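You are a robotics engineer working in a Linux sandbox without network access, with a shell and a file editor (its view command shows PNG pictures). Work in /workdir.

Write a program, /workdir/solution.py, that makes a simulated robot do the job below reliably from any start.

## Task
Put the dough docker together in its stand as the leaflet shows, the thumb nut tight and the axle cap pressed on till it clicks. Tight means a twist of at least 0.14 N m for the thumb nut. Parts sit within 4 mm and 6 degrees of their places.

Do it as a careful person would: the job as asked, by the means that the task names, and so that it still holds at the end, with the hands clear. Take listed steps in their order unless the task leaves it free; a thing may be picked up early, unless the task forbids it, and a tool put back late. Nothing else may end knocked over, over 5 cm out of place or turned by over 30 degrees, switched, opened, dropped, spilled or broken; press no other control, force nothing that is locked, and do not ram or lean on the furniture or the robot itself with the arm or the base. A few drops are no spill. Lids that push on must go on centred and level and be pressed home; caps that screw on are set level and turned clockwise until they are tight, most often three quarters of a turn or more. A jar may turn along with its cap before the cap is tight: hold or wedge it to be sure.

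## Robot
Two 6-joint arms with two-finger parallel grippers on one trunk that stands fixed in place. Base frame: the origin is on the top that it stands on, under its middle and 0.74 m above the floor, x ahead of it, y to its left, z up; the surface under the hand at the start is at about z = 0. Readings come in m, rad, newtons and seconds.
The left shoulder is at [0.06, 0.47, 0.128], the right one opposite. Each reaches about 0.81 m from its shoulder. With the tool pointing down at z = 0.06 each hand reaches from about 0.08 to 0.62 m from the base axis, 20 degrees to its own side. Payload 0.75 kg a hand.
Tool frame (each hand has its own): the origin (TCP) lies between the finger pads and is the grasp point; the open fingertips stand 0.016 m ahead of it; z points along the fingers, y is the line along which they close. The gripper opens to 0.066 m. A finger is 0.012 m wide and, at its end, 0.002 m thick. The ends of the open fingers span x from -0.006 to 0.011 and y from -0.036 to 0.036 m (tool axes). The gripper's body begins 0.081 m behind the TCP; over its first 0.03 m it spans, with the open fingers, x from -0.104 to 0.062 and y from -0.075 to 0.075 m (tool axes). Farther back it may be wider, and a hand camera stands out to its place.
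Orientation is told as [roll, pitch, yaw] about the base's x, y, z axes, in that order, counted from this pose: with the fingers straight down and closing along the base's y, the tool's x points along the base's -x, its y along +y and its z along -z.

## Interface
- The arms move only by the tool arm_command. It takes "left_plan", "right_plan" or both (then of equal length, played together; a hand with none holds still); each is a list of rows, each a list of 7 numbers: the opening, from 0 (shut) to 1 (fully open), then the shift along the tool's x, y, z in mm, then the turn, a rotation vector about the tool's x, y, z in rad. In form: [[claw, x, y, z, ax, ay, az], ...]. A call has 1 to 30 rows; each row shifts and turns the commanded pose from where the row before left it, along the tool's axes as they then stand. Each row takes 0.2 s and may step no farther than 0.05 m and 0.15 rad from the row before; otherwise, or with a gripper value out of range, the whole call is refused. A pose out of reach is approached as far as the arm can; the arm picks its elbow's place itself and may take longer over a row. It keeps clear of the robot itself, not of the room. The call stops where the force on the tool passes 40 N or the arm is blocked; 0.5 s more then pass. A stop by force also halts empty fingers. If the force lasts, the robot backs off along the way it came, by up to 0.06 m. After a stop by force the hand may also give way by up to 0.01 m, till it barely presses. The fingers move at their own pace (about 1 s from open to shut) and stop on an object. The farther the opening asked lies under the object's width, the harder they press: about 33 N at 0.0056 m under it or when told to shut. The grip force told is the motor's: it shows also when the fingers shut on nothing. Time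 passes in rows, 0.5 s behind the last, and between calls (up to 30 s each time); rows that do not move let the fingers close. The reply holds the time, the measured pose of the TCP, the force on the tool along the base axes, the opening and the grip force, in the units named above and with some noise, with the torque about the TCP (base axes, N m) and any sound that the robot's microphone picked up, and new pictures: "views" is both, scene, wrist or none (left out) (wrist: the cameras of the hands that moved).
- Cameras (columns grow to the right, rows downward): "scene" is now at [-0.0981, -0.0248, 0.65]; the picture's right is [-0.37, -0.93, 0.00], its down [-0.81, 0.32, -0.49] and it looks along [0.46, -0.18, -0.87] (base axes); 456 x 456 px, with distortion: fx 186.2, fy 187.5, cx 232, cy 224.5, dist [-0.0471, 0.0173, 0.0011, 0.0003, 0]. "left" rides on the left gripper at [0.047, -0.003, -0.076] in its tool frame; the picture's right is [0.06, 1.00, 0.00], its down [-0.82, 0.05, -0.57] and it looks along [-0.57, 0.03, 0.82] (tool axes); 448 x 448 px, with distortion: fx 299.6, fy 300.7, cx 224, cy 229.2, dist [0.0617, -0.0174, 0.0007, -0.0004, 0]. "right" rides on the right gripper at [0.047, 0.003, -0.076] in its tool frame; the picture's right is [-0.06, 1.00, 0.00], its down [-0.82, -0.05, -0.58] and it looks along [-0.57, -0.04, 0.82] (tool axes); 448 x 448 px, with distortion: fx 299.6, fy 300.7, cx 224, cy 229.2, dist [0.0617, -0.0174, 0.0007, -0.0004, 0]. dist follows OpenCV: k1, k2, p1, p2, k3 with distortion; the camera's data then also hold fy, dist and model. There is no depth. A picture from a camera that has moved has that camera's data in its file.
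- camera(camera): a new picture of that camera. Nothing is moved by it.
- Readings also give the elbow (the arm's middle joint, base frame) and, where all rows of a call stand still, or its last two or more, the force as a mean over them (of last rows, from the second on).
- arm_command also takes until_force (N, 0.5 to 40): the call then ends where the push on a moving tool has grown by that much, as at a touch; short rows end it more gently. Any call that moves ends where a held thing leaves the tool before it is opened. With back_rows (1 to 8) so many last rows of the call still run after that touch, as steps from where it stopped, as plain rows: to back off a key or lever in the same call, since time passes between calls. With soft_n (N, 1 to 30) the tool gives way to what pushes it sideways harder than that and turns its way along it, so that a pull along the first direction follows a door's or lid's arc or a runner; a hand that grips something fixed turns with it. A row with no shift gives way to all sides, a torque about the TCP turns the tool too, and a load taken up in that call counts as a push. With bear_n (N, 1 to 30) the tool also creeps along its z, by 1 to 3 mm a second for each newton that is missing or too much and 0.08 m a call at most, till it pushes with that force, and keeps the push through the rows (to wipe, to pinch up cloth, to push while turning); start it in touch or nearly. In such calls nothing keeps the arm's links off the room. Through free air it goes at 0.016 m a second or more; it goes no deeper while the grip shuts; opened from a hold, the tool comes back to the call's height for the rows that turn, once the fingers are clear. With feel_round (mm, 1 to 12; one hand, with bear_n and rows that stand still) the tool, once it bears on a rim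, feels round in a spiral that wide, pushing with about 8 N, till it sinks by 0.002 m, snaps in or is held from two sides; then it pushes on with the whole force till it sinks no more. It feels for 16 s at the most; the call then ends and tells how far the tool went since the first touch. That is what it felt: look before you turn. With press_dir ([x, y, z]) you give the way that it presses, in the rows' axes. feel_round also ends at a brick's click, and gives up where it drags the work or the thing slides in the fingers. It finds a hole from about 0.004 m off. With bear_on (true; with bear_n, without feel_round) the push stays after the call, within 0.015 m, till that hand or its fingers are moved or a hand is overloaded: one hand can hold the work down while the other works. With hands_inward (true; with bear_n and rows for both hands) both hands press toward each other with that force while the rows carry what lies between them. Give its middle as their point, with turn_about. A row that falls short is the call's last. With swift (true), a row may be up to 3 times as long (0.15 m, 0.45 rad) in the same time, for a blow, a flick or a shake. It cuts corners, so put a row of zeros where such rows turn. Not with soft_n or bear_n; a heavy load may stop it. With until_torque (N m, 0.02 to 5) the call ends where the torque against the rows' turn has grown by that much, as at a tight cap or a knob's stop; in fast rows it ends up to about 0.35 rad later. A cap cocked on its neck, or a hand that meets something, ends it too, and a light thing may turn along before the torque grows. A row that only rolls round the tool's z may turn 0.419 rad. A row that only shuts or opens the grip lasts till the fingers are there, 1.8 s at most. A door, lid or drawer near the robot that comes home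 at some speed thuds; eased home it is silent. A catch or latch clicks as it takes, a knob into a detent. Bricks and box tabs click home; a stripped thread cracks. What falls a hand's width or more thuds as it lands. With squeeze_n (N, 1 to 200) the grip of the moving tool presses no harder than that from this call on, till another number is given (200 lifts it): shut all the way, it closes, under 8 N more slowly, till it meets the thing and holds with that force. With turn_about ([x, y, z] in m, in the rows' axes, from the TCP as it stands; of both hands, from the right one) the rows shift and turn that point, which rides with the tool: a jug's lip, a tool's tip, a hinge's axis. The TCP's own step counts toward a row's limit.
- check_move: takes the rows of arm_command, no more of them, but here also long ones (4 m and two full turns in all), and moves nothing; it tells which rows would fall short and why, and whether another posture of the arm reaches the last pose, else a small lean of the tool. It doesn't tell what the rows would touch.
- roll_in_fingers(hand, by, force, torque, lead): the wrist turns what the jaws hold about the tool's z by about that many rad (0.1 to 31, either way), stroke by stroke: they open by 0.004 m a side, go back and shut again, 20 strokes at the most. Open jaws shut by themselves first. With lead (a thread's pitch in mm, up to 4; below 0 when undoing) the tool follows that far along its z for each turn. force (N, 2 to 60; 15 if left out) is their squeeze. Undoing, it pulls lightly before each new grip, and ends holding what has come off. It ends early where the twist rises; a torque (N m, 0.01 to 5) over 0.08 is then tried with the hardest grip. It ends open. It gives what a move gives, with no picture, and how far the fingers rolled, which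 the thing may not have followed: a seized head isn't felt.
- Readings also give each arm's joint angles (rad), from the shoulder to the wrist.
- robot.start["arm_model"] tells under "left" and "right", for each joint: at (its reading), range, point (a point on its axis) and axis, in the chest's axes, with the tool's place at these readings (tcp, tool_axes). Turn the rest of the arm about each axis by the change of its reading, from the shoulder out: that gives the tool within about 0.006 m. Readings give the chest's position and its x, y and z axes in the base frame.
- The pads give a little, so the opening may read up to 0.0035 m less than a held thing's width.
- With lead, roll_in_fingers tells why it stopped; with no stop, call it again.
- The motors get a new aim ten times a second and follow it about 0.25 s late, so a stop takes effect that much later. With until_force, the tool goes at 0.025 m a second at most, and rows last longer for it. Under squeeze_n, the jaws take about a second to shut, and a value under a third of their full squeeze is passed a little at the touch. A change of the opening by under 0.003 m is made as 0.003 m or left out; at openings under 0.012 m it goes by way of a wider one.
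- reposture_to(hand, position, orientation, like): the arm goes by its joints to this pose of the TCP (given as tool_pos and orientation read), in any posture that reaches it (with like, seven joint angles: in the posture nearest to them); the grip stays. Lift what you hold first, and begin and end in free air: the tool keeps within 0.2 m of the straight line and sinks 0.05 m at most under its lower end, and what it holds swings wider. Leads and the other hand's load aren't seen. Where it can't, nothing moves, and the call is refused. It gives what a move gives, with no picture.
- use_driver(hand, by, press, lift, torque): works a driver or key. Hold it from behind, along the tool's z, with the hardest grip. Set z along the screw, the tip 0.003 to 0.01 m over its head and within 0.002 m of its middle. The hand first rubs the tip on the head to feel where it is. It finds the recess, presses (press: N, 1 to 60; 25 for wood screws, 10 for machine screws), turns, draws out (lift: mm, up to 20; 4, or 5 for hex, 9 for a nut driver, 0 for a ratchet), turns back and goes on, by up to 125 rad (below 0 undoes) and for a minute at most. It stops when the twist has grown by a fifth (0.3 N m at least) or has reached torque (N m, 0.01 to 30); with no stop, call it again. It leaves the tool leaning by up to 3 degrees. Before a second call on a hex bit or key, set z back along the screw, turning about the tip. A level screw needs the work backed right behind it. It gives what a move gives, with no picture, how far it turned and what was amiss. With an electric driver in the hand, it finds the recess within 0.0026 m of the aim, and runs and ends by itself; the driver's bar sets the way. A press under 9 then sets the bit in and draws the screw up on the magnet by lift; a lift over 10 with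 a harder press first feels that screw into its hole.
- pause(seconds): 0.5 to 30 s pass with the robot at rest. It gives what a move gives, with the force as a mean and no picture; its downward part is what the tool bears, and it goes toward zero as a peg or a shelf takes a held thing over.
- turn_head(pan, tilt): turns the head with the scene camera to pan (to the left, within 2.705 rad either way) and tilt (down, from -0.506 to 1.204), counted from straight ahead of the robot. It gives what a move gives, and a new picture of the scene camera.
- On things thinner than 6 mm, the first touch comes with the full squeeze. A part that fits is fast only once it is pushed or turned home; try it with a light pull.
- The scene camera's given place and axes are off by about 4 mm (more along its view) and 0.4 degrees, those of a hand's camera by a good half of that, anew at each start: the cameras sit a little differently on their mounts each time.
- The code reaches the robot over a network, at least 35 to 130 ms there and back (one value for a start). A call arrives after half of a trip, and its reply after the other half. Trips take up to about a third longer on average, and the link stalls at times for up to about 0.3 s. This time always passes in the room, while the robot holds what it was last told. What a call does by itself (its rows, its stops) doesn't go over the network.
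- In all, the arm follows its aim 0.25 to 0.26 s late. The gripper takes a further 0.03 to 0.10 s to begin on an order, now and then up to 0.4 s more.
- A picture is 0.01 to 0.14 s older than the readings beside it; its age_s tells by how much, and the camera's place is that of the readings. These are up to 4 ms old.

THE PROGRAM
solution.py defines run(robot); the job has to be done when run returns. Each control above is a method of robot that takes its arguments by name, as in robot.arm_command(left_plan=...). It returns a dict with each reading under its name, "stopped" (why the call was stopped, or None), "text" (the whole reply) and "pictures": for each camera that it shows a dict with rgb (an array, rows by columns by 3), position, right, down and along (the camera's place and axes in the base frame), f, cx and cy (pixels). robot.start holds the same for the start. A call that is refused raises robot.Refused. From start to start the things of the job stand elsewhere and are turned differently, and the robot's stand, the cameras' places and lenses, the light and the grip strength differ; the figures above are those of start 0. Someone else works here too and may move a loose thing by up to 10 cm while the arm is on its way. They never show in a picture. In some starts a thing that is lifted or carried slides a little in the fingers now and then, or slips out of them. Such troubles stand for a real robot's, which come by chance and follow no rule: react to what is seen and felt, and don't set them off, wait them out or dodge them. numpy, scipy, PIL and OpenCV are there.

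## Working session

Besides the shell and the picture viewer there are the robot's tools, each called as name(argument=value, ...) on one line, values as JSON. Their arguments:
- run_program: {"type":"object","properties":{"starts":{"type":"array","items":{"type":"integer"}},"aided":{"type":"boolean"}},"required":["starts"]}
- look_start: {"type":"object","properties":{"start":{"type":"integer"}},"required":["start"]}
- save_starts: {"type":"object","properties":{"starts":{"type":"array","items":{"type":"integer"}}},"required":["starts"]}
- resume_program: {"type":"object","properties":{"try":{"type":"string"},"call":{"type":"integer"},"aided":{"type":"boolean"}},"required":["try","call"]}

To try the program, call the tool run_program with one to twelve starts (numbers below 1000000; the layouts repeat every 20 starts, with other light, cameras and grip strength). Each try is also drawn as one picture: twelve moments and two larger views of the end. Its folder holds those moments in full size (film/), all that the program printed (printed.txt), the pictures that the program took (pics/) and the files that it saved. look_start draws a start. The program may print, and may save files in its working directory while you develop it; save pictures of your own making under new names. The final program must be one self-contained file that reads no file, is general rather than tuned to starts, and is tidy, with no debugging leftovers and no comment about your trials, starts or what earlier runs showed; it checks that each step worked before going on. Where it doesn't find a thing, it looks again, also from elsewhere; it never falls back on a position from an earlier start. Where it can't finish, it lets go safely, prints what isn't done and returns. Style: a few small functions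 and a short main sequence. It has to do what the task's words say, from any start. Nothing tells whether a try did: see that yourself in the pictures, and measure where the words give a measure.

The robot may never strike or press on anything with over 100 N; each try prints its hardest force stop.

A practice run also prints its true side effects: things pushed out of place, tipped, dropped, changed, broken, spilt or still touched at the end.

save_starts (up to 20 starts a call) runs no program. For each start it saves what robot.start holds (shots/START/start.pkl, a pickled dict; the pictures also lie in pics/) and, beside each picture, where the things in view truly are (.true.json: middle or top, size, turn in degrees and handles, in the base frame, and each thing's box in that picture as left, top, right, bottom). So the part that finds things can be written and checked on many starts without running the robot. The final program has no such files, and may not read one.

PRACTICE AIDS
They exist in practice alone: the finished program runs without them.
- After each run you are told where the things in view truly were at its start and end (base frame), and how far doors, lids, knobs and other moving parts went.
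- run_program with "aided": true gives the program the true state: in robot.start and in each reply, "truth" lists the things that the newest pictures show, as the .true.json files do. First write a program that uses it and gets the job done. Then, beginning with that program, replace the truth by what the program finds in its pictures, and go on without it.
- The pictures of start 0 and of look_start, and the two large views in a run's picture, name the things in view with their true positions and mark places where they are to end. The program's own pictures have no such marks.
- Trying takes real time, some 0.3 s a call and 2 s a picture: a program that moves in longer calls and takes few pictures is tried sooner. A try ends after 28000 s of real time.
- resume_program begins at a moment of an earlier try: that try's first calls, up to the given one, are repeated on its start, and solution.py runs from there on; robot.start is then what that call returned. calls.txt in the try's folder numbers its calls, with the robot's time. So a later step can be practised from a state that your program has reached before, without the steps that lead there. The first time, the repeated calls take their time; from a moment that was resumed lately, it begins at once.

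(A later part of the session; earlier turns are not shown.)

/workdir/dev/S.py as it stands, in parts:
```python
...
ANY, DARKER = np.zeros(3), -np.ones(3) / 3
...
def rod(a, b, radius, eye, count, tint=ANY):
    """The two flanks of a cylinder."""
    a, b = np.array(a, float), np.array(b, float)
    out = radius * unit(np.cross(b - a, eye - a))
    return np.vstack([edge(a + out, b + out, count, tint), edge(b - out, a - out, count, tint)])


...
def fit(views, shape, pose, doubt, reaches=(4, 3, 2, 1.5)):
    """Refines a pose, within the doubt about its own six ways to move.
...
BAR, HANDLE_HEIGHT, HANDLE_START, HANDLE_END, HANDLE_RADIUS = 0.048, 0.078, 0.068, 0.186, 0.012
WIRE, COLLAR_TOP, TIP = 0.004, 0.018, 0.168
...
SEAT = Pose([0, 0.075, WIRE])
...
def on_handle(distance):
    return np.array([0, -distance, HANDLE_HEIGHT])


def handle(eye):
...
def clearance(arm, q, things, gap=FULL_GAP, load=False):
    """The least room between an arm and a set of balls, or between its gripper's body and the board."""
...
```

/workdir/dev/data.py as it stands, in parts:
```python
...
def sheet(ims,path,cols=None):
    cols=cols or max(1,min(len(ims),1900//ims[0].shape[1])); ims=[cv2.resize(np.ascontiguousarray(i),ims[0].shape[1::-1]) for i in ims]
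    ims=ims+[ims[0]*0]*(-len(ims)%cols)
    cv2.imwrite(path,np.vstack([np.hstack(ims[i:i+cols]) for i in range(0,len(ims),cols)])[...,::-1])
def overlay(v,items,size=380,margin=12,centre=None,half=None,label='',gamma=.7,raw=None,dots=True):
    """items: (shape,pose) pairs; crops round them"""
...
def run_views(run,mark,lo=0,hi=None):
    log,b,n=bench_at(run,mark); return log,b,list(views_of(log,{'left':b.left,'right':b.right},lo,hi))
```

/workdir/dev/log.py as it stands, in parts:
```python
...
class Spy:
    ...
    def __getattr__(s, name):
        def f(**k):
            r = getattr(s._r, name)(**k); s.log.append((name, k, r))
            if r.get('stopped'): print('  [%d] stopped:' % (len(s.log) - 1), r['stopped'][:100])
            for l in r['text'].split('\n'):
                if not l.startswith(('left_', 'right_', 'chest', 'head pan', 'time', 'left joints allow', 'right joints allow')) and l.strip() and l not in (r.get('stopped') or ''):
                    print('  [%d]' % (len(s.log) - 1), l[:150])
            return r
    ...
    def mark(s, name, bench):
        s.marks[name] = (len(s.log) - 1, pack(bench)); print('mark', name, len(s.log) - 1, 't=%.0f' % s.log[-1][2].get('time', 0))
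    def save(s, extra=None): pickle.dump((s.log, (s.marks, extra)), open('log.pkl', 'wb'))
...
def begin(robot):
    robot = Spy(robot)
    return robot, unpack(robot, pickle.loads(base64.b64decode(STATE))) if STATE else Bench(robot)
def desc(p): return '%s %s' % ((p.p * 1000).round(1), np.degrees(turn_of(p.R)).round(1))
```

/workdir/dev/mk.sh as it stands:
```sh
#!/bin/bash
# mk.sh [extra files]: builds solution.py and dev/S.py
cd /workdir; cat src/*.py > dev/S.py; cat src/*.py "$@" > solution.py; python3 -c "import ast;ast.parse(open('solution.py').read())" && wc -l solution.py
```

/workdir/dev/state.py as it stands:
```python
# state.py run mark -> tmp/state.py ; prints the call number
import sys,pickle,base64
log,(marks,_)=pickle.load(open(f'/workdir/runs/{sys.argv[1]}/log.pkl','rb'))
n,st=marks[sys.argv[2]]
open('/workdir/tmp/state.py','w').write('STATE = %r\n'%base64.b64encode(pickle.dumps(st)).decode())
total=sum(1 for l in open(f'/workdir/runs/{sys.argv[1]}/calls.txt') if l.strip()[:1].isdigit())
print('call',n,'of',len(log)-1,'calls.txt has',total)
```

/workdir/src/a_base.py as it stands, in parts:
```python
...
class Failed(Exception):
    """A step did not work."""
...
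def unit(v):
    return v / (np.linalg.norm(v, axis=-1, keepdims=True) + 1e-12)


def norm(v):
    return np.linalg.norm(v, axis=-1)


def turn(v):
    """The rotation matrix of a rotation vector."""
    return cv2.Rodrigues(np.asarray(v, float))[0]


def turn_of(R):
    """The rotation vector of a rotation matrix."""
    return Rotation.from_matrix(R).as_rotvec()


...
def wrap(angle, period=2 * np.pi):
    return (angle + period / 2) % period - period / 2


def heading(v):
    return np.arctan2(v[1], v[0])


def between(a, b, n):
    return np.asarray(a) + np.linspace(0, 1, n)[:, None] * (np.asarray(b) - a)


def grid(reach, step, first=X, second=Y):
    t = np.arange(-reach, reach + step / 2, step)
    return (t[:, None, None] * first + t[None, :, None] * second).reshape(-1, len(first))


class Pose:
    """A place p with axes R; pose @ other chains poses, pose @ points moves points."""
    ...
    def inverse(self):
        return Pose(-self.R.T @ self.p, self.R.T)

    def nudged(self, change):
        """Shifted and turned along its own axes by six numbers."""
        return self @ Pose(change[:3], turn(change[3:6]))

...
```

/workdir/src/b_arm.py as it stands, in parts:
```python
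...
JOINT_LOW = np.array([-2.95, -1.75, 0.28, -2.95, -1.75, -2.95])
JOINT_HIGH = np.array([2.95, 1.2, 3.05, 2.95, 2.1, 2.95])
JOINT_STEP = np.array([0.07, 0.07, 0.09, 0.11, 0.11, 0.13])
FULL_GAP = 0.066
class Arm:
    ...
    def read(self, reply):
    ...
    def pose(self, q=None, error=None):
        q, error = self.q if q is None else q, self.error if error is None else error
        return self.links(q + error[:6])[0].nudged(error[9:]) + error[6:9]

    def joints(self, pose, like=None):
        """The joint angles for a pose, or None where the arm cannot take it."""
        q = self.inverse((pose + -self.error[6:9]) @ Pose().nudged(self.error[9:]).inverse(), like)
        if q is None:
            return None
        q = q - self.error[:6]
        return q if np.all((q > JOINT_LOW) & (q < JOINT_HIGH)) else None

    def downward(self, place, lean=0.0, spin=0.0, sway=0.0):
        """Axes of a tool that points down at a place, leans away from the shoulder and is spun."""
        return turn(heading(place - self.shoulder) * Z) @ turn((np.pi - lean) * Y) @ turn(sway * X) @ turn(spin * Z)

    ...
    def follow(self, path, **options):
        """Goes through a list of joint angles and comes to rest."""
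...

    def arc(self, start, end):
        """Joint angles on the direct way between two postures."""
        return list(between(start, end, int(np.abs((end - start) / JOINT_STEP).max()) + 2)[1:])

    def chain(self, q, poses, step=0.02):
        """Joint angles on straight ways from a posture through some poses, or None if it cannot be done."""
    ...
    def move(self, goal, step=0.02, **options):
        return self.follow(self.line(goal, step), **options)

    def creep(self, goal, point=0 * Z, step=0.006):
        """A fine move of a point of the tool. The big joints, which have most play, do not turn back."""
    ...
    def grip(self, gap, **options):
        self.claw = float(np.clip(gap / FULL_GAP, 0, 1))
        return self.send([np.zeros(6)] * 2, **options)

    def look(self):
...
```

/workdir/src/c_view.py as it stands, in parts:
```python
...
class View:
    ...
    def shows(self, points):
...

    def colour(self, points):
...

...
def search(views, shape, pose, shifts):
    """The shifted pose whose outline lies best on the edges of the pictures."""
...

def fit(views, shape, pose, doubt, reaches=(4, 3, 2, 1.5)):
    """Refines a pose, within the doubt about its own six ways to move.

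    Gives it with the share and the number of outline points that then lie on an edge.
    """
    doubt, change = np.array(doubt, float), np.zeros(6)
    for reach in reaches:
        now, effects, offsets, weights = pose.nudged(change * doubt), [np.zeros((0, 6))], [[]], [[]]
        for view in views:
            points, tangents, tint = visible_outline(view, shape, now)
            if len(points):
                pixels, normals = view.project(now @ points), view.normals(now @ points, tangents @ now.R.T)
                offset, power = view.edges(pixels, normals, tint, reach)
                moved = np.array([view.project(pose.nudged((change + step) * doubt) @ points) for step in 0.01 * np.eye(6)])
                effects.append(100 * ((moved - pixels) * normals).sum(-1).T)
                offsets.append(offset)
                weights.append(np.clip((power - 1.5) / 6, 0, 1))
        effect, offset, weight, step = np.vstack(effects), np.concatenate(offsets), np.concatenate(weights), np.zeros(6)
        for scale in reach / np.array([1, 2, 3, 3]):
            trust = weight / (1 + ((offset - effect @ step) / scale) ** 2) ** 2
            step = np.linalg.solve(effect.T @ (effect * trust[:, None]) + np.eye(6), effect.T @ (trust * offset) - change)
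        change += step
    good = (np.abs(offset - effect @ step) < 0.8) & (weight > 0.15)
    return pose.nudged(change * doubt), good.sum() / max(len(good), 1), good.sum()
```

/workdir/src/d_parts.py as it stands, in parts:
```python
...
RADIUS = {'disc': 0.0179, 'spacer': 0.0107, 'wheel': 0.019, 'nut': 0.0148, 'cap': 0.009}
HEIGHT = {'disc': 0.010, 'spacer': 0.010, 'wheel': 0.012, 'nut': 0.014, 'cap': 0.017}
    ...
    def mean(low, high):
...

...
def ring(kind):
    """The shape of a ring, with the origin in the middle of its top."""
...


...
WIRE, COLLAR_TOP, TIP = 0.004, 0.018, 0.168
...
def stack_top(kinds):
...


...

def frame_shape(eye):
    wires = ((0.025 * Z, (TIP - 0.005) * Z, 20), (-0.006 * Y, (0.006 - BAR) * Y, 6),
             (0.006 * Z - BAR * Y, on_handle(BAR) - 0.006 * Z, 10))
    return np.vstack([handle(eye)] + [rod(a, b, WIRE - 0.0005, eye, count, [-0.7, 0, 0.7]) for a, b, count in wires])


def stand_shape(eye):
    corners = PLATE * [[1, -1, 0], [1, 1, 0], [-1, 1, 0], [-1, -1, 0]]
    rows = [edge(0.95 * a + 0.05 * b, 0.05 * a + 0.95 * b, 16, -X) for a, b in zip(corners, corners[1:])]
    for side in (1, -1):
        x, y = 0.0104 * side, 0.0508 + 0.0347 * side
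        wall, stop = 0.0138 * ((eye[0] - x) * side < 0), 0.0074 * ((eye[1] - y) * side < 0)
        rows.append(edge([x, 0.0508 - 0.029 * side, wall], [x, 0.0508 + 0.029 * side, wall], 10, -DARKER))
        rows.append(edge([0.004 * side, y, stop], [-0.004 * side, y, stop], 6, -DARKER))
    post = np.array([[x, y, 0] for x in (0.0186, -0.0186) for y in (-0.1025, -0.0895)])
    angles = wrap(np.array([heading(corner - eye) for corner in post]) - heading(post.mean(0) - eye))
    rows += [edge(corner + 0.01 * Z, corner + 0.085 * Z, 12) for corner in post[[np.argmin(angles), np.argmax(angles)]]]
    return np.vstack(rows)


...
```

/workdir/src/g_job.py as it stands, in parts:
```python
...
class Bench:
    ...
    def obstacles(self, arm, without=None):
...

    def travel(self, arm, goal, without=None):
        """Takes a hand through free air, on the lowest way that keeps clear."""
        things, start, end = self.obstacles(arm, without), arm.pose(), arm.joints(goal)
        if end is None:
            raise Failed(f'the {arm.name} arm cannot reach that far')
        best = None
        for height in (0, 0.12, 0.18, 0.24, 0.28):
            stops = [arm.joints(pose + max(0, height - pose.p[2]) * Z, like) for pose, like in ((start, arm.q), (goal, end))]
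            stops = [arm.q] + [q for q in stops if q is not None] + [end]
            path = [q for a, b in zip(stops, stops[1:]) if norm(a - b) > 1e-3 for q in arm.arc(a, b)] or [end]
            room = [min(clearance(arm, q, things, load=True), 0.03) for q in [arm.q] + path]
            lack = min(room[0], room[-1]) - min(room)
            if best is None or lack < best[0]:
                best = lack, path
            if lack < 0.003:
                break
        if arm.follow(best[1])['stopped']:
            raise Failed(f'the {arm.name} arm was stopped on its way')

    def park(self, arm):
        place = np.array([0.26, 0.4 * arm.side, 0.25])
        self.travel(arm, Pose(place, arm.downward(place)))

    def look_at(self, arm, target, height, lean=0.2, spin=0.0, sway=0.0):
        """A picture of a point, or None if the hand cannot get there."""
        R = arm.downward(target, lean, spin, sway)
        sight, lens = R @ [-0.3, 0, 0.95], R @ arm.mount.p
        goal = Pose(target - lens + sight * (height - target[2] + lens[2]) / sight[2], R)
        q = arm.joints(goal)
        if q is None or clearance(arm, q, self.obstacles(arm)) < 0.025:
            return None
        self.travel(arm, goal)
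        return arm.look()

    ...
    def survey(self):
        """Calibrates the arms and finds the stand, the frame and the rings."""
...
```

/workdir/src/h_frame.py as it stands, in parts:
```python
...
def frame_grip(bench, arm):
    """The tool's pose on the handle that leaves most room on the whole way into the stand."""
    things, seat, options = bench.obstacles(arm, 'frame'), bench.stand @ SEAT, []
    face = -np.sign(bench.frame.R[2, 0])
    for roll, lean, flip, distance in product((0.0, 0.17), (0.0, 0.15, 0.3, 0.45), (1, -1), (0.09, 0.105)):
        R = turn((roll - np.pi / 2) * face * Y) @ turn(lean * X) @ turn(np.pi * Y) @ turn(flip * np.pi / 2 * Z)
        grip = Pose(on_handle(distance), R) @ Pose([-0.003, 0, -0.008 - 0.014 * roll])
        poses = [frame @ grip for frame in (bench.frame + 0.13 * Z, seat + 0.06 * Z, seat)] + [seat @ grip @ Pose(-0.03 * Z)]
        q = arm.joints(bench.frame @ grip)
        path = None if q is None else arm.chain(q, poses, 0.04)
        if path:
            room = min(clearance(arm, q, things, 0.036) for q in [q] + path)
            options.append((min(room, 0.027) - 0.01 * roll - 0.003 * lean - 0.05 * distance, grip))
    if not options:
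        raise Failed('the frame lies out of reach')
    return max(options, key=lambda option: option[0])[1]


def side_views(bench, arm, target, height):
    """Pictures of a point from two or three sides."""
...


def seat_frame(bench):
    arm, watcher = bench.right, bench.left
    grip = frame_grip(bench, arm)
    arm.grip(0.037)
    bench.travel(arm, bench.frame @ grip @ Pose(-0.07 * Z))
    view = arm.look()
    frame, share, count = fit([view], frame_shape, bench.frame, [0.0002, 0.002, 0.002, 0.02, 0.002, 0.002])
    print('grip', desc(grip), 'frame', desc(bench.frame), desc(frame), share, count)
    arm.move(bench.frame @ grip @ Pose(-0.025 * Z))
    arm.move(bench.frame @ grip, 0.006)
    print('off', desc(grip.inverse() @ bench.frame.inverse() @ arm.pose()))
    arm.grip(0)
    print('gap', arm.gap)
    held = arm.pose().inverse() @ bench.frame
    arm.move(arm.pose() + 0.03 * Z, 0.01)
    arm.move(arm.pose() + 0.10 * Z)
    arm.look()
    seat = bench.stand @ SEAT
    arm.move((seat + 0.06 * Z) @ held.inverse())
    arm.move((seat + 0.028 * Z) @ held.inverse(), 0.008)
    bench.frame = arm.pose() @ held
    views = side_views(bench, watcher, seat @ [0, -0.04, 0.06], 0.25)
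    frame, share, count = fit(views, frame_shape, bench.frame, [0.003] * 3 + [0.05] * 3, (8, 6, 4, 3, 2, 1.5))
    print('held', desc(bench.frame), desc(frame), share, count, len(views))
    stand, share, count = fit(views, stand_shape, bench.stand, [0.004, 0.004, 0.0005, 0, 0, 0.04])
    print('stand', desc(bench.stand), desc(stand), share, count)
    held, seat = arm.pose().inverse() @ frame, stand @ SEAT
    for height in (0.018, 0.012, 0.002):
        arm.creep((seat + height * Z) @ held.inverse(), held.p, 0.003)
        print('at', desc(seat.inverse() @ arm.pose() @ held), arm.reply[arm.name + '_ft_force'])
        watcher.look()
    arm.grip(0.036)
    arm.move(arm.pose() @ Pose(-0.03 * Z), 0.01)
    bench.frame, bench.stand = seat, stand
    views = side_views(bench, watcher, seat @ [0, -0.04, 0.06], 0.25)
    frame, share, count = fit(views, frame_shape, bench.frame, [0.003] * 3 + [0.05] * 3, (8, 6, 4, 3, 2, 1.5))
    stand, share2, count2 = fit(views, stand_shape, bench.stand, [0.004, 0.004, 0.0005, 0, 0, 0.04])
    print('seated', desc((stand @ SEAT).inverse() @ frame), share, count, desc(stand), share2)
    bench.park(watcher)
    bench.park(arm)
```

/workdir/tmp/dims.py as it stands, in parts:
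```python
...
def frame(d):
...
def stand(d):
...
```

View /workdir/tmp/a.png

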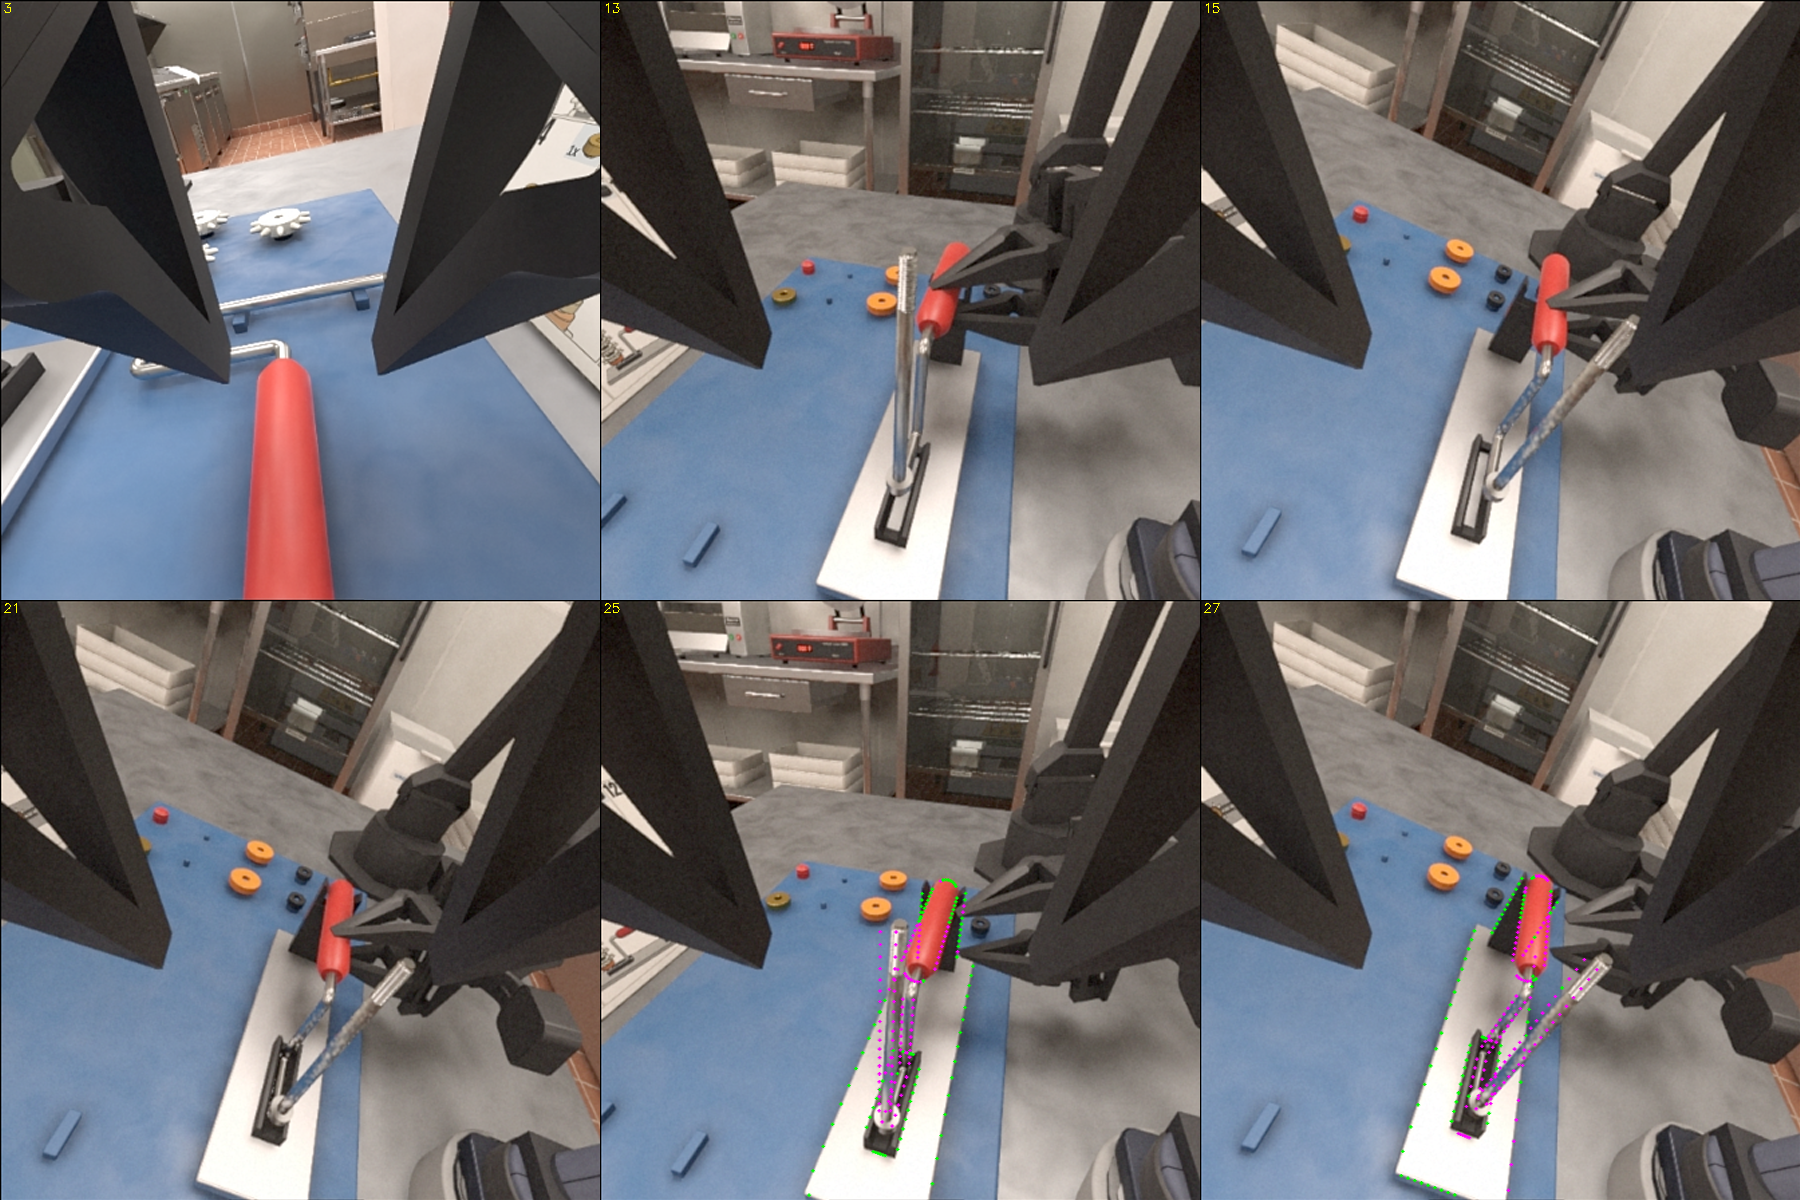

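```bash
cd /workdir && python3 - <<'EOF'
import sys; sys.path.insert(0,'dev')
from data import *
log,b,V=run_views('011_start1','frame')
for i in (13,15,21,25,27):
    for t in log[i][2]['truth']:
        if 'frame' in t['name'] or (i==13 and 'stand' in t['name']): print(i,{k:v for k,v in t.items() if k not in('box','boxes')})
V={v.i:v for v in V}
def mk(tint,r):
    def sh(eye):
        wires = ((0.025 * Z, (TIP - 0.005) * Z, 20), (-0.01 * Y, (0.006 - BAR) * Y, 6),(0.006 * Z - BAR * Y, on_handle(BAR) - 0.006 * Z, 10))
        return np.vstack([handle(eye)] + [rod(a, b, r, eye, count, tint) for a, b, count in wires])
    return sh
seat=b.stand@SEAT
for name,sh in (('blue',frame_shape),('any',mk(ANY,.004)),('any3.7',mk(ANY,.0037))):
  for vs,h in (((13,15),.03),((25,27),0)):
    rng=np.random.default_rng(0); out=[]
    for k in range(8):
        g=(seat+h*Z).nudged(rng.normal(size=6)*np.r_[[.0015]*3,[.015]*3]*(k>0))
        p,s,c=fit([V[i] for i in vs],sh,g,[0.003] * 3 + [0.05] * 3, (8, 6, 4, 3, 2, 1.5)); d=seat.inverse()@p
        out.append(np.r_[d.p*1000,np.degrees(turn_of(d.R)),s])
    out=np.array(out); print(name,vs,np.median(out,0).round(2),out.std(0).round(2))
EOF
```

```text
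13 {'name': 'docker frame', 'centre': [0.168, -0.096, 0.139], 'size': [0.194, 0.024, 0.172], 'yaw': -90.0, 'tilt': 1, 'foot_top_z': [0.052, 0.225]}
13 {'name': 'docker stand', 'centre': [0.17, -0.08, 0.064], 'size': [0.236, 0.072, 0.104], 'yaw': -90.0, 'tilt': 0, 'foot_top_z': [0.012, 0.116]}
15 {'name': 'docker frame', 'centre': [0.168, -0.096, 0.138], 'size': [0.194, 0.024, 0.172], 'yaw': -90.0, 'tilt': 1, 'foot_top_z': [0.051, 0.225]}
21 {'name': 'docker frame', 'centre': [0.168, -0.095, 0.111], 'size': [0.194, 0.024, 0.172], 'yaw': -89.0, 'tilt': 2, 'foot_top_z': [0.024, 0.198]}
25 {'name': 'docker frame', 'centre': [0.168, -0.095, 0.11], 'size': [0.194, 0.024, 0.172], 'yaw': -89.0, 'tilt': 2, 'foot_top_z': [0.024, 0.196]}
27 {'name': 'docker frame', 'centre': [0.168, -0.095, 0.11], 'size': [0.194, 0.024, 0.172], 'yaw': -89.0, 'tilt': 2, 'foot_top_z': [0.024, 0.196]}
blue (13, 15) [-1.95 -1.71 30.   -0.01  0.2   0.13  0.47] [1.88 2.64 0.55 0.31 0.24 0.45 0.07]
blue (25, 27) [-1.4  -1.25  0.98  0.05 -0.9   0.81  0.48] [2.4  0.22 0.91 0.3  0.27 1.02 0.08]
any (13, 15) [-1.24 -2.18 29.62 -0.08 -0.33  0.12  0.8 ] [0.8  0.96 0.99 0.23 0.63 0.6  0.13]
any (25, 27) [-0.07 -1.88  0.27 -0.25 -1.74  0.71  0.76] [1.51 1.5  1.91 0.49 0.47 0.79 0.12]
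any3.7 (13, 15) [-1.21 -2.23 29.54 -0.15 -0.39  0.15  0.79] [0.77 1.4  1.43 0.33 0.63 0.59 0.12]
any3.7 (25, 27) [-0.35 -1.7   0.67 -0.09 -1.56  0.72  0.77] [0.41 1.31 1.8  0.47 0.81 0.55 0.1 ]
```

```bash
cd /workdir && python3 - <<'EOF'
p='src/g_job.py'; s=open(p).read()
old=s[s.index("    def travel(self"):s.index("    def park(self")]
new='''    def routes(self, arm, end):
        """Lists of postures to pass on the way to another: none, then higher ones, then random ones."""
        yield []
        ends = [(arm.pose(q), q) for q in (arm.q, end)]
        for height in (0.1, 0.16, 0.22, 0.27, 0.31):
            stops = [arm.joints(pose + (height - pose.p[2]) * Z, q) for pose, q in ends if pose.p[2] < height]
            stops = [q for q in stops if q is not None]
            yield stops
            for share in (0.25, 0.6) * (height > 0.2):
                yield [q + share * (arm.rest() - q) * [0, 1, 1, 0, 0, 0] for q in stops or (arm.q, end)]
        chance = np.random.default_rng(0)
        for _ in range(300):
            yield [np.clip(q + chance.normal(size=6) * 0.3 - 0.2 * np.eye(6)[1], JOINT_LOW, JOINT_HIGH) for q in (arm.q, end)]

    def travel(self, arm, goal):
        """Takes a hand through free air to a pose, on a way that keeps clear."""
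        things, end = self.obstacles(arm), arm.joints(goal)
        if end is None:
            raise Failed(f'the {arm.name} arm cannot reach that far')

        def room(q):
            return clearance(arm, q, things, arm.gap, arm.claw == 0)

        ends = [(arm.pose(q).p, room(q) - 0.003) for q in (arm.q, end)]
        for stops in self.routes(arm, end):
            legs = list(zip([arm.q] + stops, stops + [end]))
            if all(room(q) > min(0.022, *(own + 0.2 * max(norm(arm.pose(q).p - place) - 0.02, 0) for place, own in ends))
                   for a, b in legs for q in arm.arc(a, b, 0.5)):
                if arm.follow([q for a, b in legs for q in arm.arc(a, b) + [b]][:-1])['stopped']:
                    raise Failed(f'the {arm.name} arm was stopped on its way')
                return
        raise Failed(f'there is no free way for the {arm.name} arm')

'''
s=s.replace(old,new)
s=s.replace("""        place = np.array([0.26, 0.4 * arm.side, 0.25])
        self.travel(arm, Pose(place, arm.downward(place)))""","""        self.travel(arm, arm.pose(arm.rest()))""")
s=s.replace("if q is None or clearance(arm, q, self.obstacles(arm)) < 0.025:","if q is None or clearance(arm, q, self.obstacles(arm)) < 0.022:")
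open(p,'w').write(s)
p='src/b_arm.py'; s=open(p).read()
s=s.replace('''    def arc(self, start, end):
        """Joint angles on the direct way between two postures."""
        return list(between(start, end, int(np.abs((end - start) / JOINT_STEP).max()) + 2)[1:])
''','''    def rest(self):
        return np.array([-0.33 * self.side, -0.48, 1.96, 0, 1.66, 0])

    def arc(self, start, end, pace=1.0):
        """Joint angles on the direct way between two postures."""
        return list(between(start, end, int(np.abs((end - start) / JOINT_STEP / pace).max()) + 2)[1:])
''')
open(p,'w').write(s)
p='src/c_view.py'; s=open(p).read()
s+='''

def refit(views, shape, pose, doubt, reaches=(5, 3, 2, 1.5), tries=12):
    """The best of several fits that begin at different poses within the doubt."""
    starts = np.random.default_rng(0).normal(size=(tries, 6)) * np.linspace(0, 1, tries)[:, None]
    return max((fit(views, shape, pose, doubt, reaches, start) for start in starts), key=lambda result: result[1])
'''
s=s.replace("def fit(views, shape, pose, doubt, reaches=(4, 3, 2, 1.5)):","def fit(views, shape, pose, doubt, reaches=(4, 3, 2, 1.5), start=np.zeros(6)):").replace("doubt, change = np.array(doubt, float), np.zeros(6)","doubt, change = np.array(doubt, float), start.copy()")
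open(p,'w').write(s)
p='src/d_parts.py'; s=open(p).read()
old=s[s.index("def frame_shape"):s.index("def stand_shape")]
new='''def frame_shape(eye, tint=(-0.7, 0, 0.7)):
    wires = ((0.025 * Z, (TIP - 0.005) * Z, 20), (-0.01 * Y, (0.006 - BAR) * Y, 6),
             (0.006 * Z - BAR * Y, on_handle(BAR) - 0.006 * Z, 10))
    return np.vstack([handle(eye)] + [rod(a, b, WIRE - 0.0003, eye, count, tint) for a, b, count in wires])


def upright_frame(eye):
    return frame_shape(eye, ANY)


'''
s=s.replace(old,new)
open(p,'w').write(s)
p='src/h_frame.py'; s=open(p).read()
s=s.replace("fit(views, frame_shape, bench.frame, [0.003] * 3 + [0.05] * 3, (8, 6, 4, 3, 2, 1.5))","refit(views, upright_frame, bench.frame, [0.002] * 3 + [0.02] * 3, tries=20)")
s=s.replace("    views = side_views(bench, watcher, seat @ [0, -0.04, 0.06], 0.25)\n    frame, share, count = refit(views, upright_frame, bench.frame, [0.002] * 3 + [0.02] * 3, tries=20)\n    print('held'","    views = side_views(bench, watcher, seat @ [0, -0.04, 0.06], 0.25) + [arm.look()]\n    frame, share, count = refit(views, upright_frame, bench.frame, [0.002] * 3 + [0.02] * 3, tries=20)\n    print('held'")
s=s.replace("        watcher.look()\n","").replace("    arm.look()\n    seat","    seat")
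s=s.replace("    bench.park(watcher)\n","    bench.frame, bench.stand = frame, stand\n    bench.park(watcher)\n")
open(p,'w').write(s)
EOF
cat > src/i_rings.py <<'EOF'

# ---------------------------------------------------------------- stacking the rings

RING_LEAN = 0.45  # the hand's camera then looks straight down through the hole


def leaning(yaw, lean=RING_LEAN):
    """Axes of a tool that points down and toward a heading, its camera uppermost."""
    return turn(yaw * Z) @ turn((np.pi - lean) * Y) @ turn(np.pi * Z)


def strain(arm, q):
    """How awkward a posture is: near the joints' ends, stretched, folded or with a straight wrist."""
    margins = np.r_[q - JOINT_LOW, JOINT_HIGH - q, q[2] - 0.4, 2.9 - q[2], abs(q[4]) - 0.2]
    return np.sum(np.clip(0.5 - margins, 0, None) ** 2) + 0.02 * q[3] ** 2


def best_way(bench, arm, options, gap, without=None):
    """Of some lists of poses, the one that the arm goes through most easily."""
    things, rated = bench.obstacles(arm, without), []
    for poses in options:
        q = arm.joints(poses[0])
        path = None if q is None else arm.chain(q, poses[1:], 0.03)
        if path:
            room = min(clearance(arm, q, things, gap) for q in [q] + path)
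            cost = max(strain(arm, q) for q in [q] + path) + 0.02 * norm(q - arm.q) - 30 * min(room, 0.025)
            rated += [(cost, poses)] * bool(room > 0.002)
    if not rated:
        raise Failed(f'the {arm.name} hand has no room')
    return min(rated, key=lambda option: option[0])[1]


def pin_heading(view, top):
    angles = np.arange(120) * np.pi / 60
    points = top - 0.005 * Z + np.array([0.022, 0.0235, 0.025])[:, None, None] * np.c_[np.cos(angles), np.sin(angles), 0 * angles]
    white = view.colour(points)[..., 0]
    shown = view.shows(points)
    return np.angle(np.sum((white - white[shown].mean()) * shown * np.exp(10j * angles))) / 10


def stack_ring(bench, kind):
    arm = bench.left if kind == 'wheel' else bench.right
    top = min((top for other, top in bench.loose if other == kind), key=lambda top: norm(top - arm.shoulder))
    hold = np.array([0.003, 0, 0.010])
    gap = 0.064 if kind == 'wheel' else 2 * RADIUS[kind] + 0.014

    def grasp(top, yaw):
        return Pose(top - HEIGHT[kind] / 2 * Z, leaning(yaw)) @ Pose(-hold)

    arm.grip(gap)
    yaws = np.arange(20) * np.pi / 10
    hover, _ = best_way(bench, arm, [[grasp(top, yaw) + 0.05 * Z, grasp(top, yaw)] for yaw in yaws], gap, top)
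    bench.travel(arm, hover)
    view = arm.look()
    seen, share, count = fit([view], ring(kind), search([view], ring(kind), Pose(top), grid(0.004, 0.0005)), [0.002, 0.002, 0.0003, 0, 0, 0])
    yaw = heading(hover.R[:, 2])
    if kind == 'wheel':
        yaw -= wrap(yaw - pin_heading(view, seen.p), np.pi / 5)
    print(kind, 'seen', (seen.p - top) * 1000, round(share, 2), count, 'yaw', yaw, arm.q)
    goal = grasp(seen.p, yaw)
    arm.move(goal + 0.025 * Z, 0.01)
    arm.creep(goal + 0.012 * Z, hold)
    arm.creep(goal, hold, 0.004)
    print(' off', desc(goal.inverse() @ arm.pose()))
    arm.look()
    arm.grip(0)
    held = arm.pose().inverse() @ seen
    bench.loose = [part for part in bench.loose if part[1] is not top]
    arm.move(arm.pose() + 0.015 * Z, 0.005)
    arm.move(arm.pose() + 0.04 * Z)
    view = arm.look()
    now, share, count = fit([view], ring(kind), arm.pose() @ held, [0.002, 0.002, 0.002, 0.01, 0.01, 0], (8, 5, 3, 2, 1.5))
    print(' gap', arm.gap, 'held', desc((arm.pose() @ held).inverse() @ now), round(share, 2), count)
    held = arm.pose().inverse() @ now
    tip = bench.frame @ (TIP * Z)
    depth = min(0.06, TIP - stack_top(bench.stack + [kind]) - 0.005)

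    def at(yaw, height, aside=0.0):
        return Pose(tip + height * Z, bench.frame.R @ turn(yaw * Z)) @ held.inverse() @ Pose(aside * X)

    over = HEIGHT[kind]
    hover, _, _ = best_way(bench, arm, [[at(yaw, over + 0.02), at(yaw, over), at(yaw, -depth)] for yaw in yaws[::2] - np.pi / 2], arm.gap, 'frame')
    yaw = heading(bench.frame.R.T @ (hover @ held).R[:, 0])
    back = -unit(hover.R[:, 2] * [1, 1, 0])
    bench.travel(arm, hover + 0.035 * back)
    print(' q', arm.q)
    arm.look()
    arm.move(at(yaw, over + 0.005) + 0.035 * back, 0.01)
    arm.look()
    arm.move(at(yaw, over + 0.02), 0.01)
    arm.look()
    for height in (0.012, 0.007, 0.003):
        arm.creep(at(yaw, over + height), held.p, 0.003)
        print(' at', desc(at(yaw, over + height).inverse() @ arm.pose()))
        arm.look()
    for height in (over - 0.004, -0.002, -0.02):
        arm.creep(at(yaw, height), held.p, 0.003)
        print(' in', (arm.pose() @ held.p - tip) * 1000, arm.reply[arm.name + '_ft_force'])
        arm.look()
    arm.move(at(yaw, -depth), 0.006)
    arm.look()
    arm.grip(min(arm.gap + 0.012, FULL_GAP))
    bench.stack.append(kind)
    arm.look()
    arm.move(arm.pose() + (depth + 0.03) * Z, 0.012)
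    arm.look()
    bench.park(arm)
EOF
cat > dev/e7.py <<'EOF'
def run(robot):
    robot, bench = begin(robot)
    try:
        if not bench.stand:
            s = bench.survey()
            print('survey', s.spread, len(bench.loose), desc(bench.stand), desc(bench.frame))
            robot.mark('survey', bench)
        if bench.frame.R[2, 2] < 0.5:
            seat_frame(bench)
            robot.mark('frame', bench)
        for kind in ['disc', 'wheel', 'spacer'][len(bench.stack):]:
            stack_ring(bench, kind)
            robot.mark('ring%d' % len(bench.stack), bench)
    except Exception:
        print(traceback.format_exc()[-600:])
    robot.save()
EOF
dev/mk.sh dev/log.py dev/e7.py
```

```text
1047 solution.py
```

run_program(starts=[1], aided=true)

```text
start 1: the program ran to its end; ended at 200 s after 77 calls; force stops 0; side effects: none; picture: runs/012_start1/film.png
truly, at the start (base frame, m): docker frame middle [0.319, -0.054, 0.024], turned -90.0 degrees; end disc middle [0.26, -0.25, 0.025], turned -90.0 degrees; pin wheel middle [0.145, 0.212, 0.026], turned -90.0 degrees; spacer middle [0.135, -0.255, 0.025], turned -90.0 degrees; pin wheel middle [0.145, 0.122, 0.026], turned -90.0 degrees; spacer middle [0.135, -0.318, 0.025], turned -90.0 degrees; pin wheel middle [0.235, 0.212, 0.026], turned -90.0 degrees; spacer middle [0.195, -0.255, 0.025], turned -90.0 degrees; pin wheel middle [0.235, 0.122, 0.026], turned -90.0 degrees; spacer middle [0.195, -0.318, 0.025], turned -90.0 degrees; pin wheel middle [0.315, 0.167, 0.026], turned -90.0 degrees; end disc middle [0.26, -0.322, 0.025], turned -90.0 degrees; thumb nut middle [0.383, -0.234, 0.019], turned 124.0 degrees; axle cap middle [0.391, -0.313, 0.021], turned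 108.0 degrees; docker stand middle [0.17, -0.08, 0.064], turned -90.0 degrees; dough docker leaflet middle [0.54, -0.05, 0.133], turned -91.0 degrees
truly, at the end (base frame, m): docker frame middle [0.168, -0.095, 0.11], turned -90.0 degrees; end disc middle [0.26, -0.25, 0.025], turned -90.0 degrees; pin wheel middle [0.145, 0.212, 0.026], turned -90.0 degrees; spacer middle [0.135, -0.255, 0.025], turned -90.0 degrees; pin wheel middle [0.145, 0.122, 0.026], turned -90.0 degrees; spacer middle [0.135, -0.318, 0.025], turned -90.0 degrees; pin wheel middle [0.235, 0.212, 0.026], turned -90.0 degrees; spacer middle [0.195, -0.255, 0.025], turned -90.0 degrees; pin wheel middle [0.235, 0.122, 0.026], turned -90.0 degrees; spacer middle [0.195, -0.318, 0.025], turned -90.0 degrees; pin wheel middle [0.315, 0.167, 0.026], turned -90.0 degrees; end disc middle [0.26, -0.322, 0.025], turned -90.0 degrees; thumb nut middle [0.383, -0.234, 0.019], turned 125.0 degrees; axle cap middle [0.391, -0.313, 0.021], turned 108.0 degrees; docker stand middle [0.17, -0.08, 0.064], turned -90.0 degrees; docker drying board middle [0.255, -0.05, 0.014], turned -90.0 degrees
survey 0.11370117934111221 11 [177.  -78.9  23.9] [0. 0. 0.] [244.3  36.5  24. ] [ 0.1 90.  -0.1]
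mark survey 49 t=141
grip [ -10.5 -106.8   79.8] [-84.7  57.3 -43.6] frame [244.3  36.5  24. ] [ 0.1 90.  -0.1] [243.7  37.5  24.1] [-0.1 90.   0.1] 0.5492957746478874 39
off [-4.2 -0.9 -1.9] [ 0.4 -0.3 -0.8]
gap 0.0229
held [174.4  -4.8  55.3] [-0.1  0.2  0.3] [173.8  -6.1  55.7] [-0.1 -0.   0.5] 0.7314487632508834 207 3
stand [177.  -78.9  23.9] [0. 0. 0.] [177.  -79.4  23.7] [0.  0.  0.1] 0.6923076923076923 135
at [-0.2 -0.  20.3] [ 0.9 -0.9 -0.1] [0.4, -0.8, 2.7]
at [ 0.4 -0.5 12.4] [ 0.9 -1.1 -0.2] [-0.3, -0.8, 2.9]
at [ 1.3 -0.6  3.2] [ 1.  -1.2 -0.4] [1.1, -1.2, 5.3]
seated [ 0.2 -1.   0.9] [-0.1 -1.5  0.3] 0.7916666666666666 190 [176.8 -79.3  23.6] [0.  0.  0.1] 0.7362637362637363
mark frame 76 t=198
  hover, _ = best_way(bench, arm, [[grasp(top, yaw) + 0.05 * Z, grasp(top, yaw)] for yaw in yaws], gap, top)
               ~~~~~~~~^^^^^^^^^^^^^^^^^^^^^^^^^^^^^^^^^^^^^^^^^^^^^^^^^^^^^^^^^^^^^^^^^^^^^^^^^^^^^^^^^^^^^^^
  File "solution.py", line 902, in best_way
    things, rated = bench.obstacles(arm, without), []
                    ~~~~~~~~~~~~~~~^^^^^^^^^^^^^^
  File "solution.py", line 731, in obstacles
    if self.frame and without != 'frame':
                      ^^^^^^^^^^^^^^^^^^
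ValueError: The truth value of an array with more than one element is ambiguous. Use a.any() or a.all()
```

```bash
cd /workdir && sed -i "s/if self.frame and without != 'frame':/if self.frame and without is not self.frame:/" src/g_job.py && sed -i "s/bench.obstacles(arm, 'frame')/bench.obstacles(arm, bench.frame)/" src/h_frame.py && sed -i "s/arm.gap, 'frame')/arm.gap, bench.frame)/" src/i_rings.py && python3 dev/state.py 012_start1 frame; dev/mk.sh dev/log.py tmp/state.py dev/e7.py
```

```text
call 76 of 77 calls.txt has 77
1048 solution.py
```

resume_program(try="012_start1", call=76, aided=true)

```text
start 1: the program ran to its end; ended at 375 s after 110 calls; force stops 2, the hardest at 46 N; side effects: none; picture: runs/013_start1/film.png
truly, at the start (base frame, m): docker frame middle [0.319, -0.054, 0.024], turned -90.0 degrees; end disc middle [0.26, -0.25, 0.025], turned -90.0 degrees; pin wheel middle [0.145, 0.212, 0.026], turned -90.0 degrees; spacer middle [0.135, -0.255, 0.025], turned -90.0 degrees; pin wheel middle [0.145, 0.122, 0.026], turned -90.0 degrees; spacer middle [0.135, -0.318, 0.025], turned -90.0 degrees; pin wheel middle [0.235, 0.212, 0.026], turned -90.0 degrees; spacer middle [0.195, -0.255, 0.025], turned -90.0 degrees; pin wheel middle [0.235, 0.122, 0.026], turned -90.0 degrees; spacer middle [0.195, -0.318, 0.025], turned -90.0 degrees; pin wheel middle [0.315, 0.167, 0.026], turned -90.0 degrees; end disc middle [0.26, -0.322, 0.025], turned -90.0 degrees; thumb nut middle [0.383, -0.234, 0.019], turned 124.0 degrees; axle cap middle [0.391, -0.313, 0.021], turned 108.0 degrees; docker stand middle [0.17, -0.08, 0.064], turned -90.0 degrees; dough docker leaflet middle [0.54, -0.05, 0.133], turned -91.0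 degrees
truly, at the end (base frame, m): docker frame middle [0.173, -0.095, 0.11], turned -91.0 degrees; end disc middle [0.26, -0.25, 0.025], turned -90.0 degrees; pin wheel middle [0.226, -0.04, 0.022], turned -11.0 degrees; spacer middle [0.135, -0.255, 0.025], turned -90.0 degrees; pin wheel middle [0.145, 0.122, 0.026], turned -90.0 degrees; spacer middle [0.042, 0.054, 0.005], turned 122.0 degrees; pin wheel middle [0.235, 0.212, 0.026], turned -90.0 degrees; spacer middle [0.195, -0.255, 0.025], turned -90.0 degrees; pin wheel middle [0.235, 0.122, 0.026], turned -90.0 degrees; spacer middle [0.195, -0.318, 0.025], turned -90.0 degrees; pin wheel middle [0.315, 0.167, 0.026], turned -90.0 degrees; end disc middle [0.172, -0.006, 0.051], turned -77.0 degrees; thumb nut middle [0.383, -0.234, 0.019], turned 125.0 degrees; axle cap middle [0.391, -0.313, 0.021], turned 108.0 degrees; docker stand middle [0.17, -0.08, 0.064], turned -90.0 degrees; docker drying board middle [0.255, -0.05, 0.014], turned -90.0 degrees
ps so far: 1, the hardest at 46 N
  [71] stops so far: 1, the hardest at 46 N
  [72] stops so far: 1, the hardest at 46 N
  [73] stops so far: 1, the hardest at 46 N
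  [74] stops so far: 1, the hardest at 46 N
mark ring2 74 t=320
  [75] stops so far: 1, the hardest at 46 N
  [76] stops so far: 1, the hardest at 46 N
  [77] stops so far: 1, the hardest at 46 N
spacer seen [-0.1942 -0.1171 -0.0065] 0.75 45 yaw 3.141592653589793 [ 0.7226 -0.217   2.4125  0.2403  1.3494  0.509 ]
  [78] stops so far: 1, the hardest at 46 N
  [79] stops so far: 1, the hardest at 46 N
  [80] stops so far: 1, the hardest at 46 N
 off [ 1.  -0.4 -0.1] [ 1.1 -0.5 -0.6]
  [81] stops so far: 1, the hardest at 46 N
  [82] stops so far: 1, the hardest at 46 N
  [83] stops so far: 1, the hardest at 46 N
  [84] stops so far: 1, the hardest at 46 N
  [85] stops so far: 1, the hardest at 46 N
 gap 0.0208 held [-0.1 -0.   2.6] [-0. -0.  0.] 0.55 24
  [86] stops so far: 1, the hardest at 46 N
 q [1.1161 0.1819 1.4204 0.3309 1.3869 1.9008]
  [87] stops so far: 1, the hardest at 46 N
  [88] stops so far: 1, the hardest at 46 N
  [89] stops so far: 1, the hardest at 46 N
  [90] stops so far: 1, the hardest at 46 N
  [91] stops so far: 1, the hardest at 46 N
  [92] stops so far: 1, the hardest at 46 N
 at [ 2.8 -0.2 -0.4] [ 1.4 -0.7 -0.9]
  [93] stops so far: 1, the hardest at 46 N
  [94] stops so far: 1, the hardest at 46 N
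 at [-2.7  1.1  0.2] [-0.3  0.1  0. ]
  [95] stops so far: 1, the hardest at 46 N
  [96] stops so far: 1, the hardest at 46 N
 at [ 0.6  0.1 -1.9] [-0.2  0.7  0.2]
  [97] stops so far: 1, the hardest at 46 N
  [98] stops so far: 1, the hardest at 46 N
 in [ 0.1812 -0.1929 11.2883] [5.3, 11.2, 7.4]
  [99] stops so far: 1, the hardest at 46 N
  [100] stops so far: 1, the hardest at 46 N
 in [-0.3418  1.104  11.4241] [4.3, 8.5, 14.0]
  [101] stops so far: 1, the hardest at 46 N
  [102] stops so far: 1, the hardest at 46 N
 in [-0.4845  2.397   7.5684] [0.3, -2.2, 38.2]
  [103] stops so far: 1, the hardest at 46 N
  [104] stopped: stopped in row 4 (right hand): the force on the tool passed its limit at 40 N (the readings are from
  [104] stops so far: 2, the hardest at 46 N
  [105] stops so far: 2, the hardest at 46 N
  [106] heard: thud
  [106] stops so far: 2, the hardest at 46 N
  [107] stops so far: 2, the hardest at 46 N
  [108] stops so far: 2, the hardest at 46 N
  [109] stops so far: 2, the hardest at 46 N
  [110] stops so far: 2, the hardest at 46 N
mark ring3 110 t=375
```

```bash
cd /workdir && sed -i "s/'right joints allow'))/'right joints allow', 'stops so far'))/" dev/log.py && grep -v "stops so far" runs/013_start1/printed.txt | cut -c1-160 | head -40
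python3 - <<'EOF'
import sys; sys.path.insert(0,'dev')
from data import *
log,b,V=run_views('013_start1','ring3')
print([(v.i,v.arm.name[0]) for v in V])
ims=[overlay(v,[],size=380,centre=np.array([224,224.]),half=224,label=v.i,gamma=.85) for v in V[:15]]
sheet(ims,'tmp/a.png',5)
EOF
```

```text
disc seen [ 0.1164 -0.1035  0.0369] 1.0 60 yaw 2.199114857512855 [ 0.2983 -0.1048  2.2888  0.4022  1.1981  0.931 ]
 off [1.3 0.1 0.3] [-0.2  0.5 -0.2]
 gap 0.0332 held [-0.2 -0.3 -0.1] [-0. -0. -0.] 0.74 34
 q [1.0901 0.2961 1.2387 0.3699 1.5735 1.6223]
 at [ 1.5  1.5 -0.6] [ 0.7 -0.4 -1. ]
 at [ 0.6  0.8 -2.2] [ 1.6 -1.  -1.9]
 at [-1.9 -0.5  2.2] [ 0.3 -0.2  0.3]
 in [ 0.318  -0.6456  8.2742] [5.0, 13.8, 4.5]
 in [-0.503   0.5942  8.3679] [3.4, 7.6, 8.5]
 in [-1.7466  3.7007  7.8097] [3.9, 9.0, 27.2]
mark ring1 36 t=255
wheel seen [ 0.2028  0.2661 -0.0407] 0.63 38 yaw -0.9407614560029083 [-1.497  -0.3352  2.4956  0.5445  0.7706  1.8726]
 off [ 1.1 -0.2  0. ] [ 0.  -0.1  0.1]
 gap 0.0523 held [ 0.5 -0.8 -0.9] [-0. -0.  0.] 0.62 37
 q [-1.5784  0.1345  1.4735  0.4387  1.3146  2.0664]
 at [ 0.6 -0.3 -1.5] [ 1.3 -1.  -0.8]
 at [ 1.6  0.2 -0.8] [ 1.8 -1.4 -1.7]
 at [-0.7  0.1  0.6] [0.  0.  0.3]
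 in [-0.8517 -0.3654  9.6357] [0.9, -11.8, 3.4]
 in [ 0.226   0.0307 10.1006] [0.0, -10.5, 9.5]
  [65] stopped: stopped in row 5 (left hand): the held thing left the tool; the commanded pose is now the measured o
  [65] heard: thud
 in [  0.9651   0.5345 -12.6237] [0.0, -2.7, 1.7]
  [67] stopped: stopped in row 9 (left hand): the force on the tool passed its limit at 46 N (the readings are from 
mark ring2 74 t=320
spacer seen [-0.1942 -0.1171 -0.0065] 0.75 45 yaw 3.141592653589793 [ 0.7226 -0.217   2.4125  0.2403  1.3494  0.509 ]
 off [ 1.  -0.4 -0.1] [ 1.1 -0.5 -0.6]
 gap 0.0208 held [-0.1 -0.   2.6] [-0. -0.  0.] 0.55 24
 q [1.1161 0.1819 1.4204 0.3309 1.3869 1.9008]
 at [ 2.8 -0.2 -0.4] [ 1.4 -0.7 -0.9]
 at [-2.7  1.1  0.2] [-0.3  0.1  0. ]
 at [ 0.6  0.1 -1.9] [-0.2  0.7  0.2]
 in [ 0.1812 -0.1929 11.2883] [5.3, 11.2, 7.4]
 in [-0.3418  1.104  11.4241] [4.3, 8.5, 14.0]
 in [-0.4845  2.397   7.5684] [0.3, -2.2, 38.2]
  [104] stopped: stopped in row 4 (right hand): the force on the tool passed its limit at 40 N (the readings are from
  [106] heard: thud
mark ring3 110 t=375
[(3, 'r'), (7, 'r'), (11, 'r'), (13, 'r'), (15, 'r'), (17, 'r'), (19, 'r'), (21, 'r'), (23, 'r'), (25, 'r'), (27, 'r'), (29, 'r'), (31, 'r'), (33, 'r'), (35, 'r'), (40, 'l'), (44, 'l'), (48, 'l'), (50, 'l'), (52, 'l'), (54, 'l'), (56, 'l'), (58, 'l'), (60, 'l'), (62, 'l'), (64, 'l'), (66, 'l'), (68, 'l'), (70, 'l'), (72, 'l'), (77, 'r'), (81, 'r'), (85, 'r'), (87, 'r'), (89, 'r'), (91, 'r'), (93, 'r'), (95, 'r'), (97, 'r'), (99, 'r'), (101, 'r'), (103, 'r'), (105, 'r'), (107, 'r'), (109, 'r')]
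```

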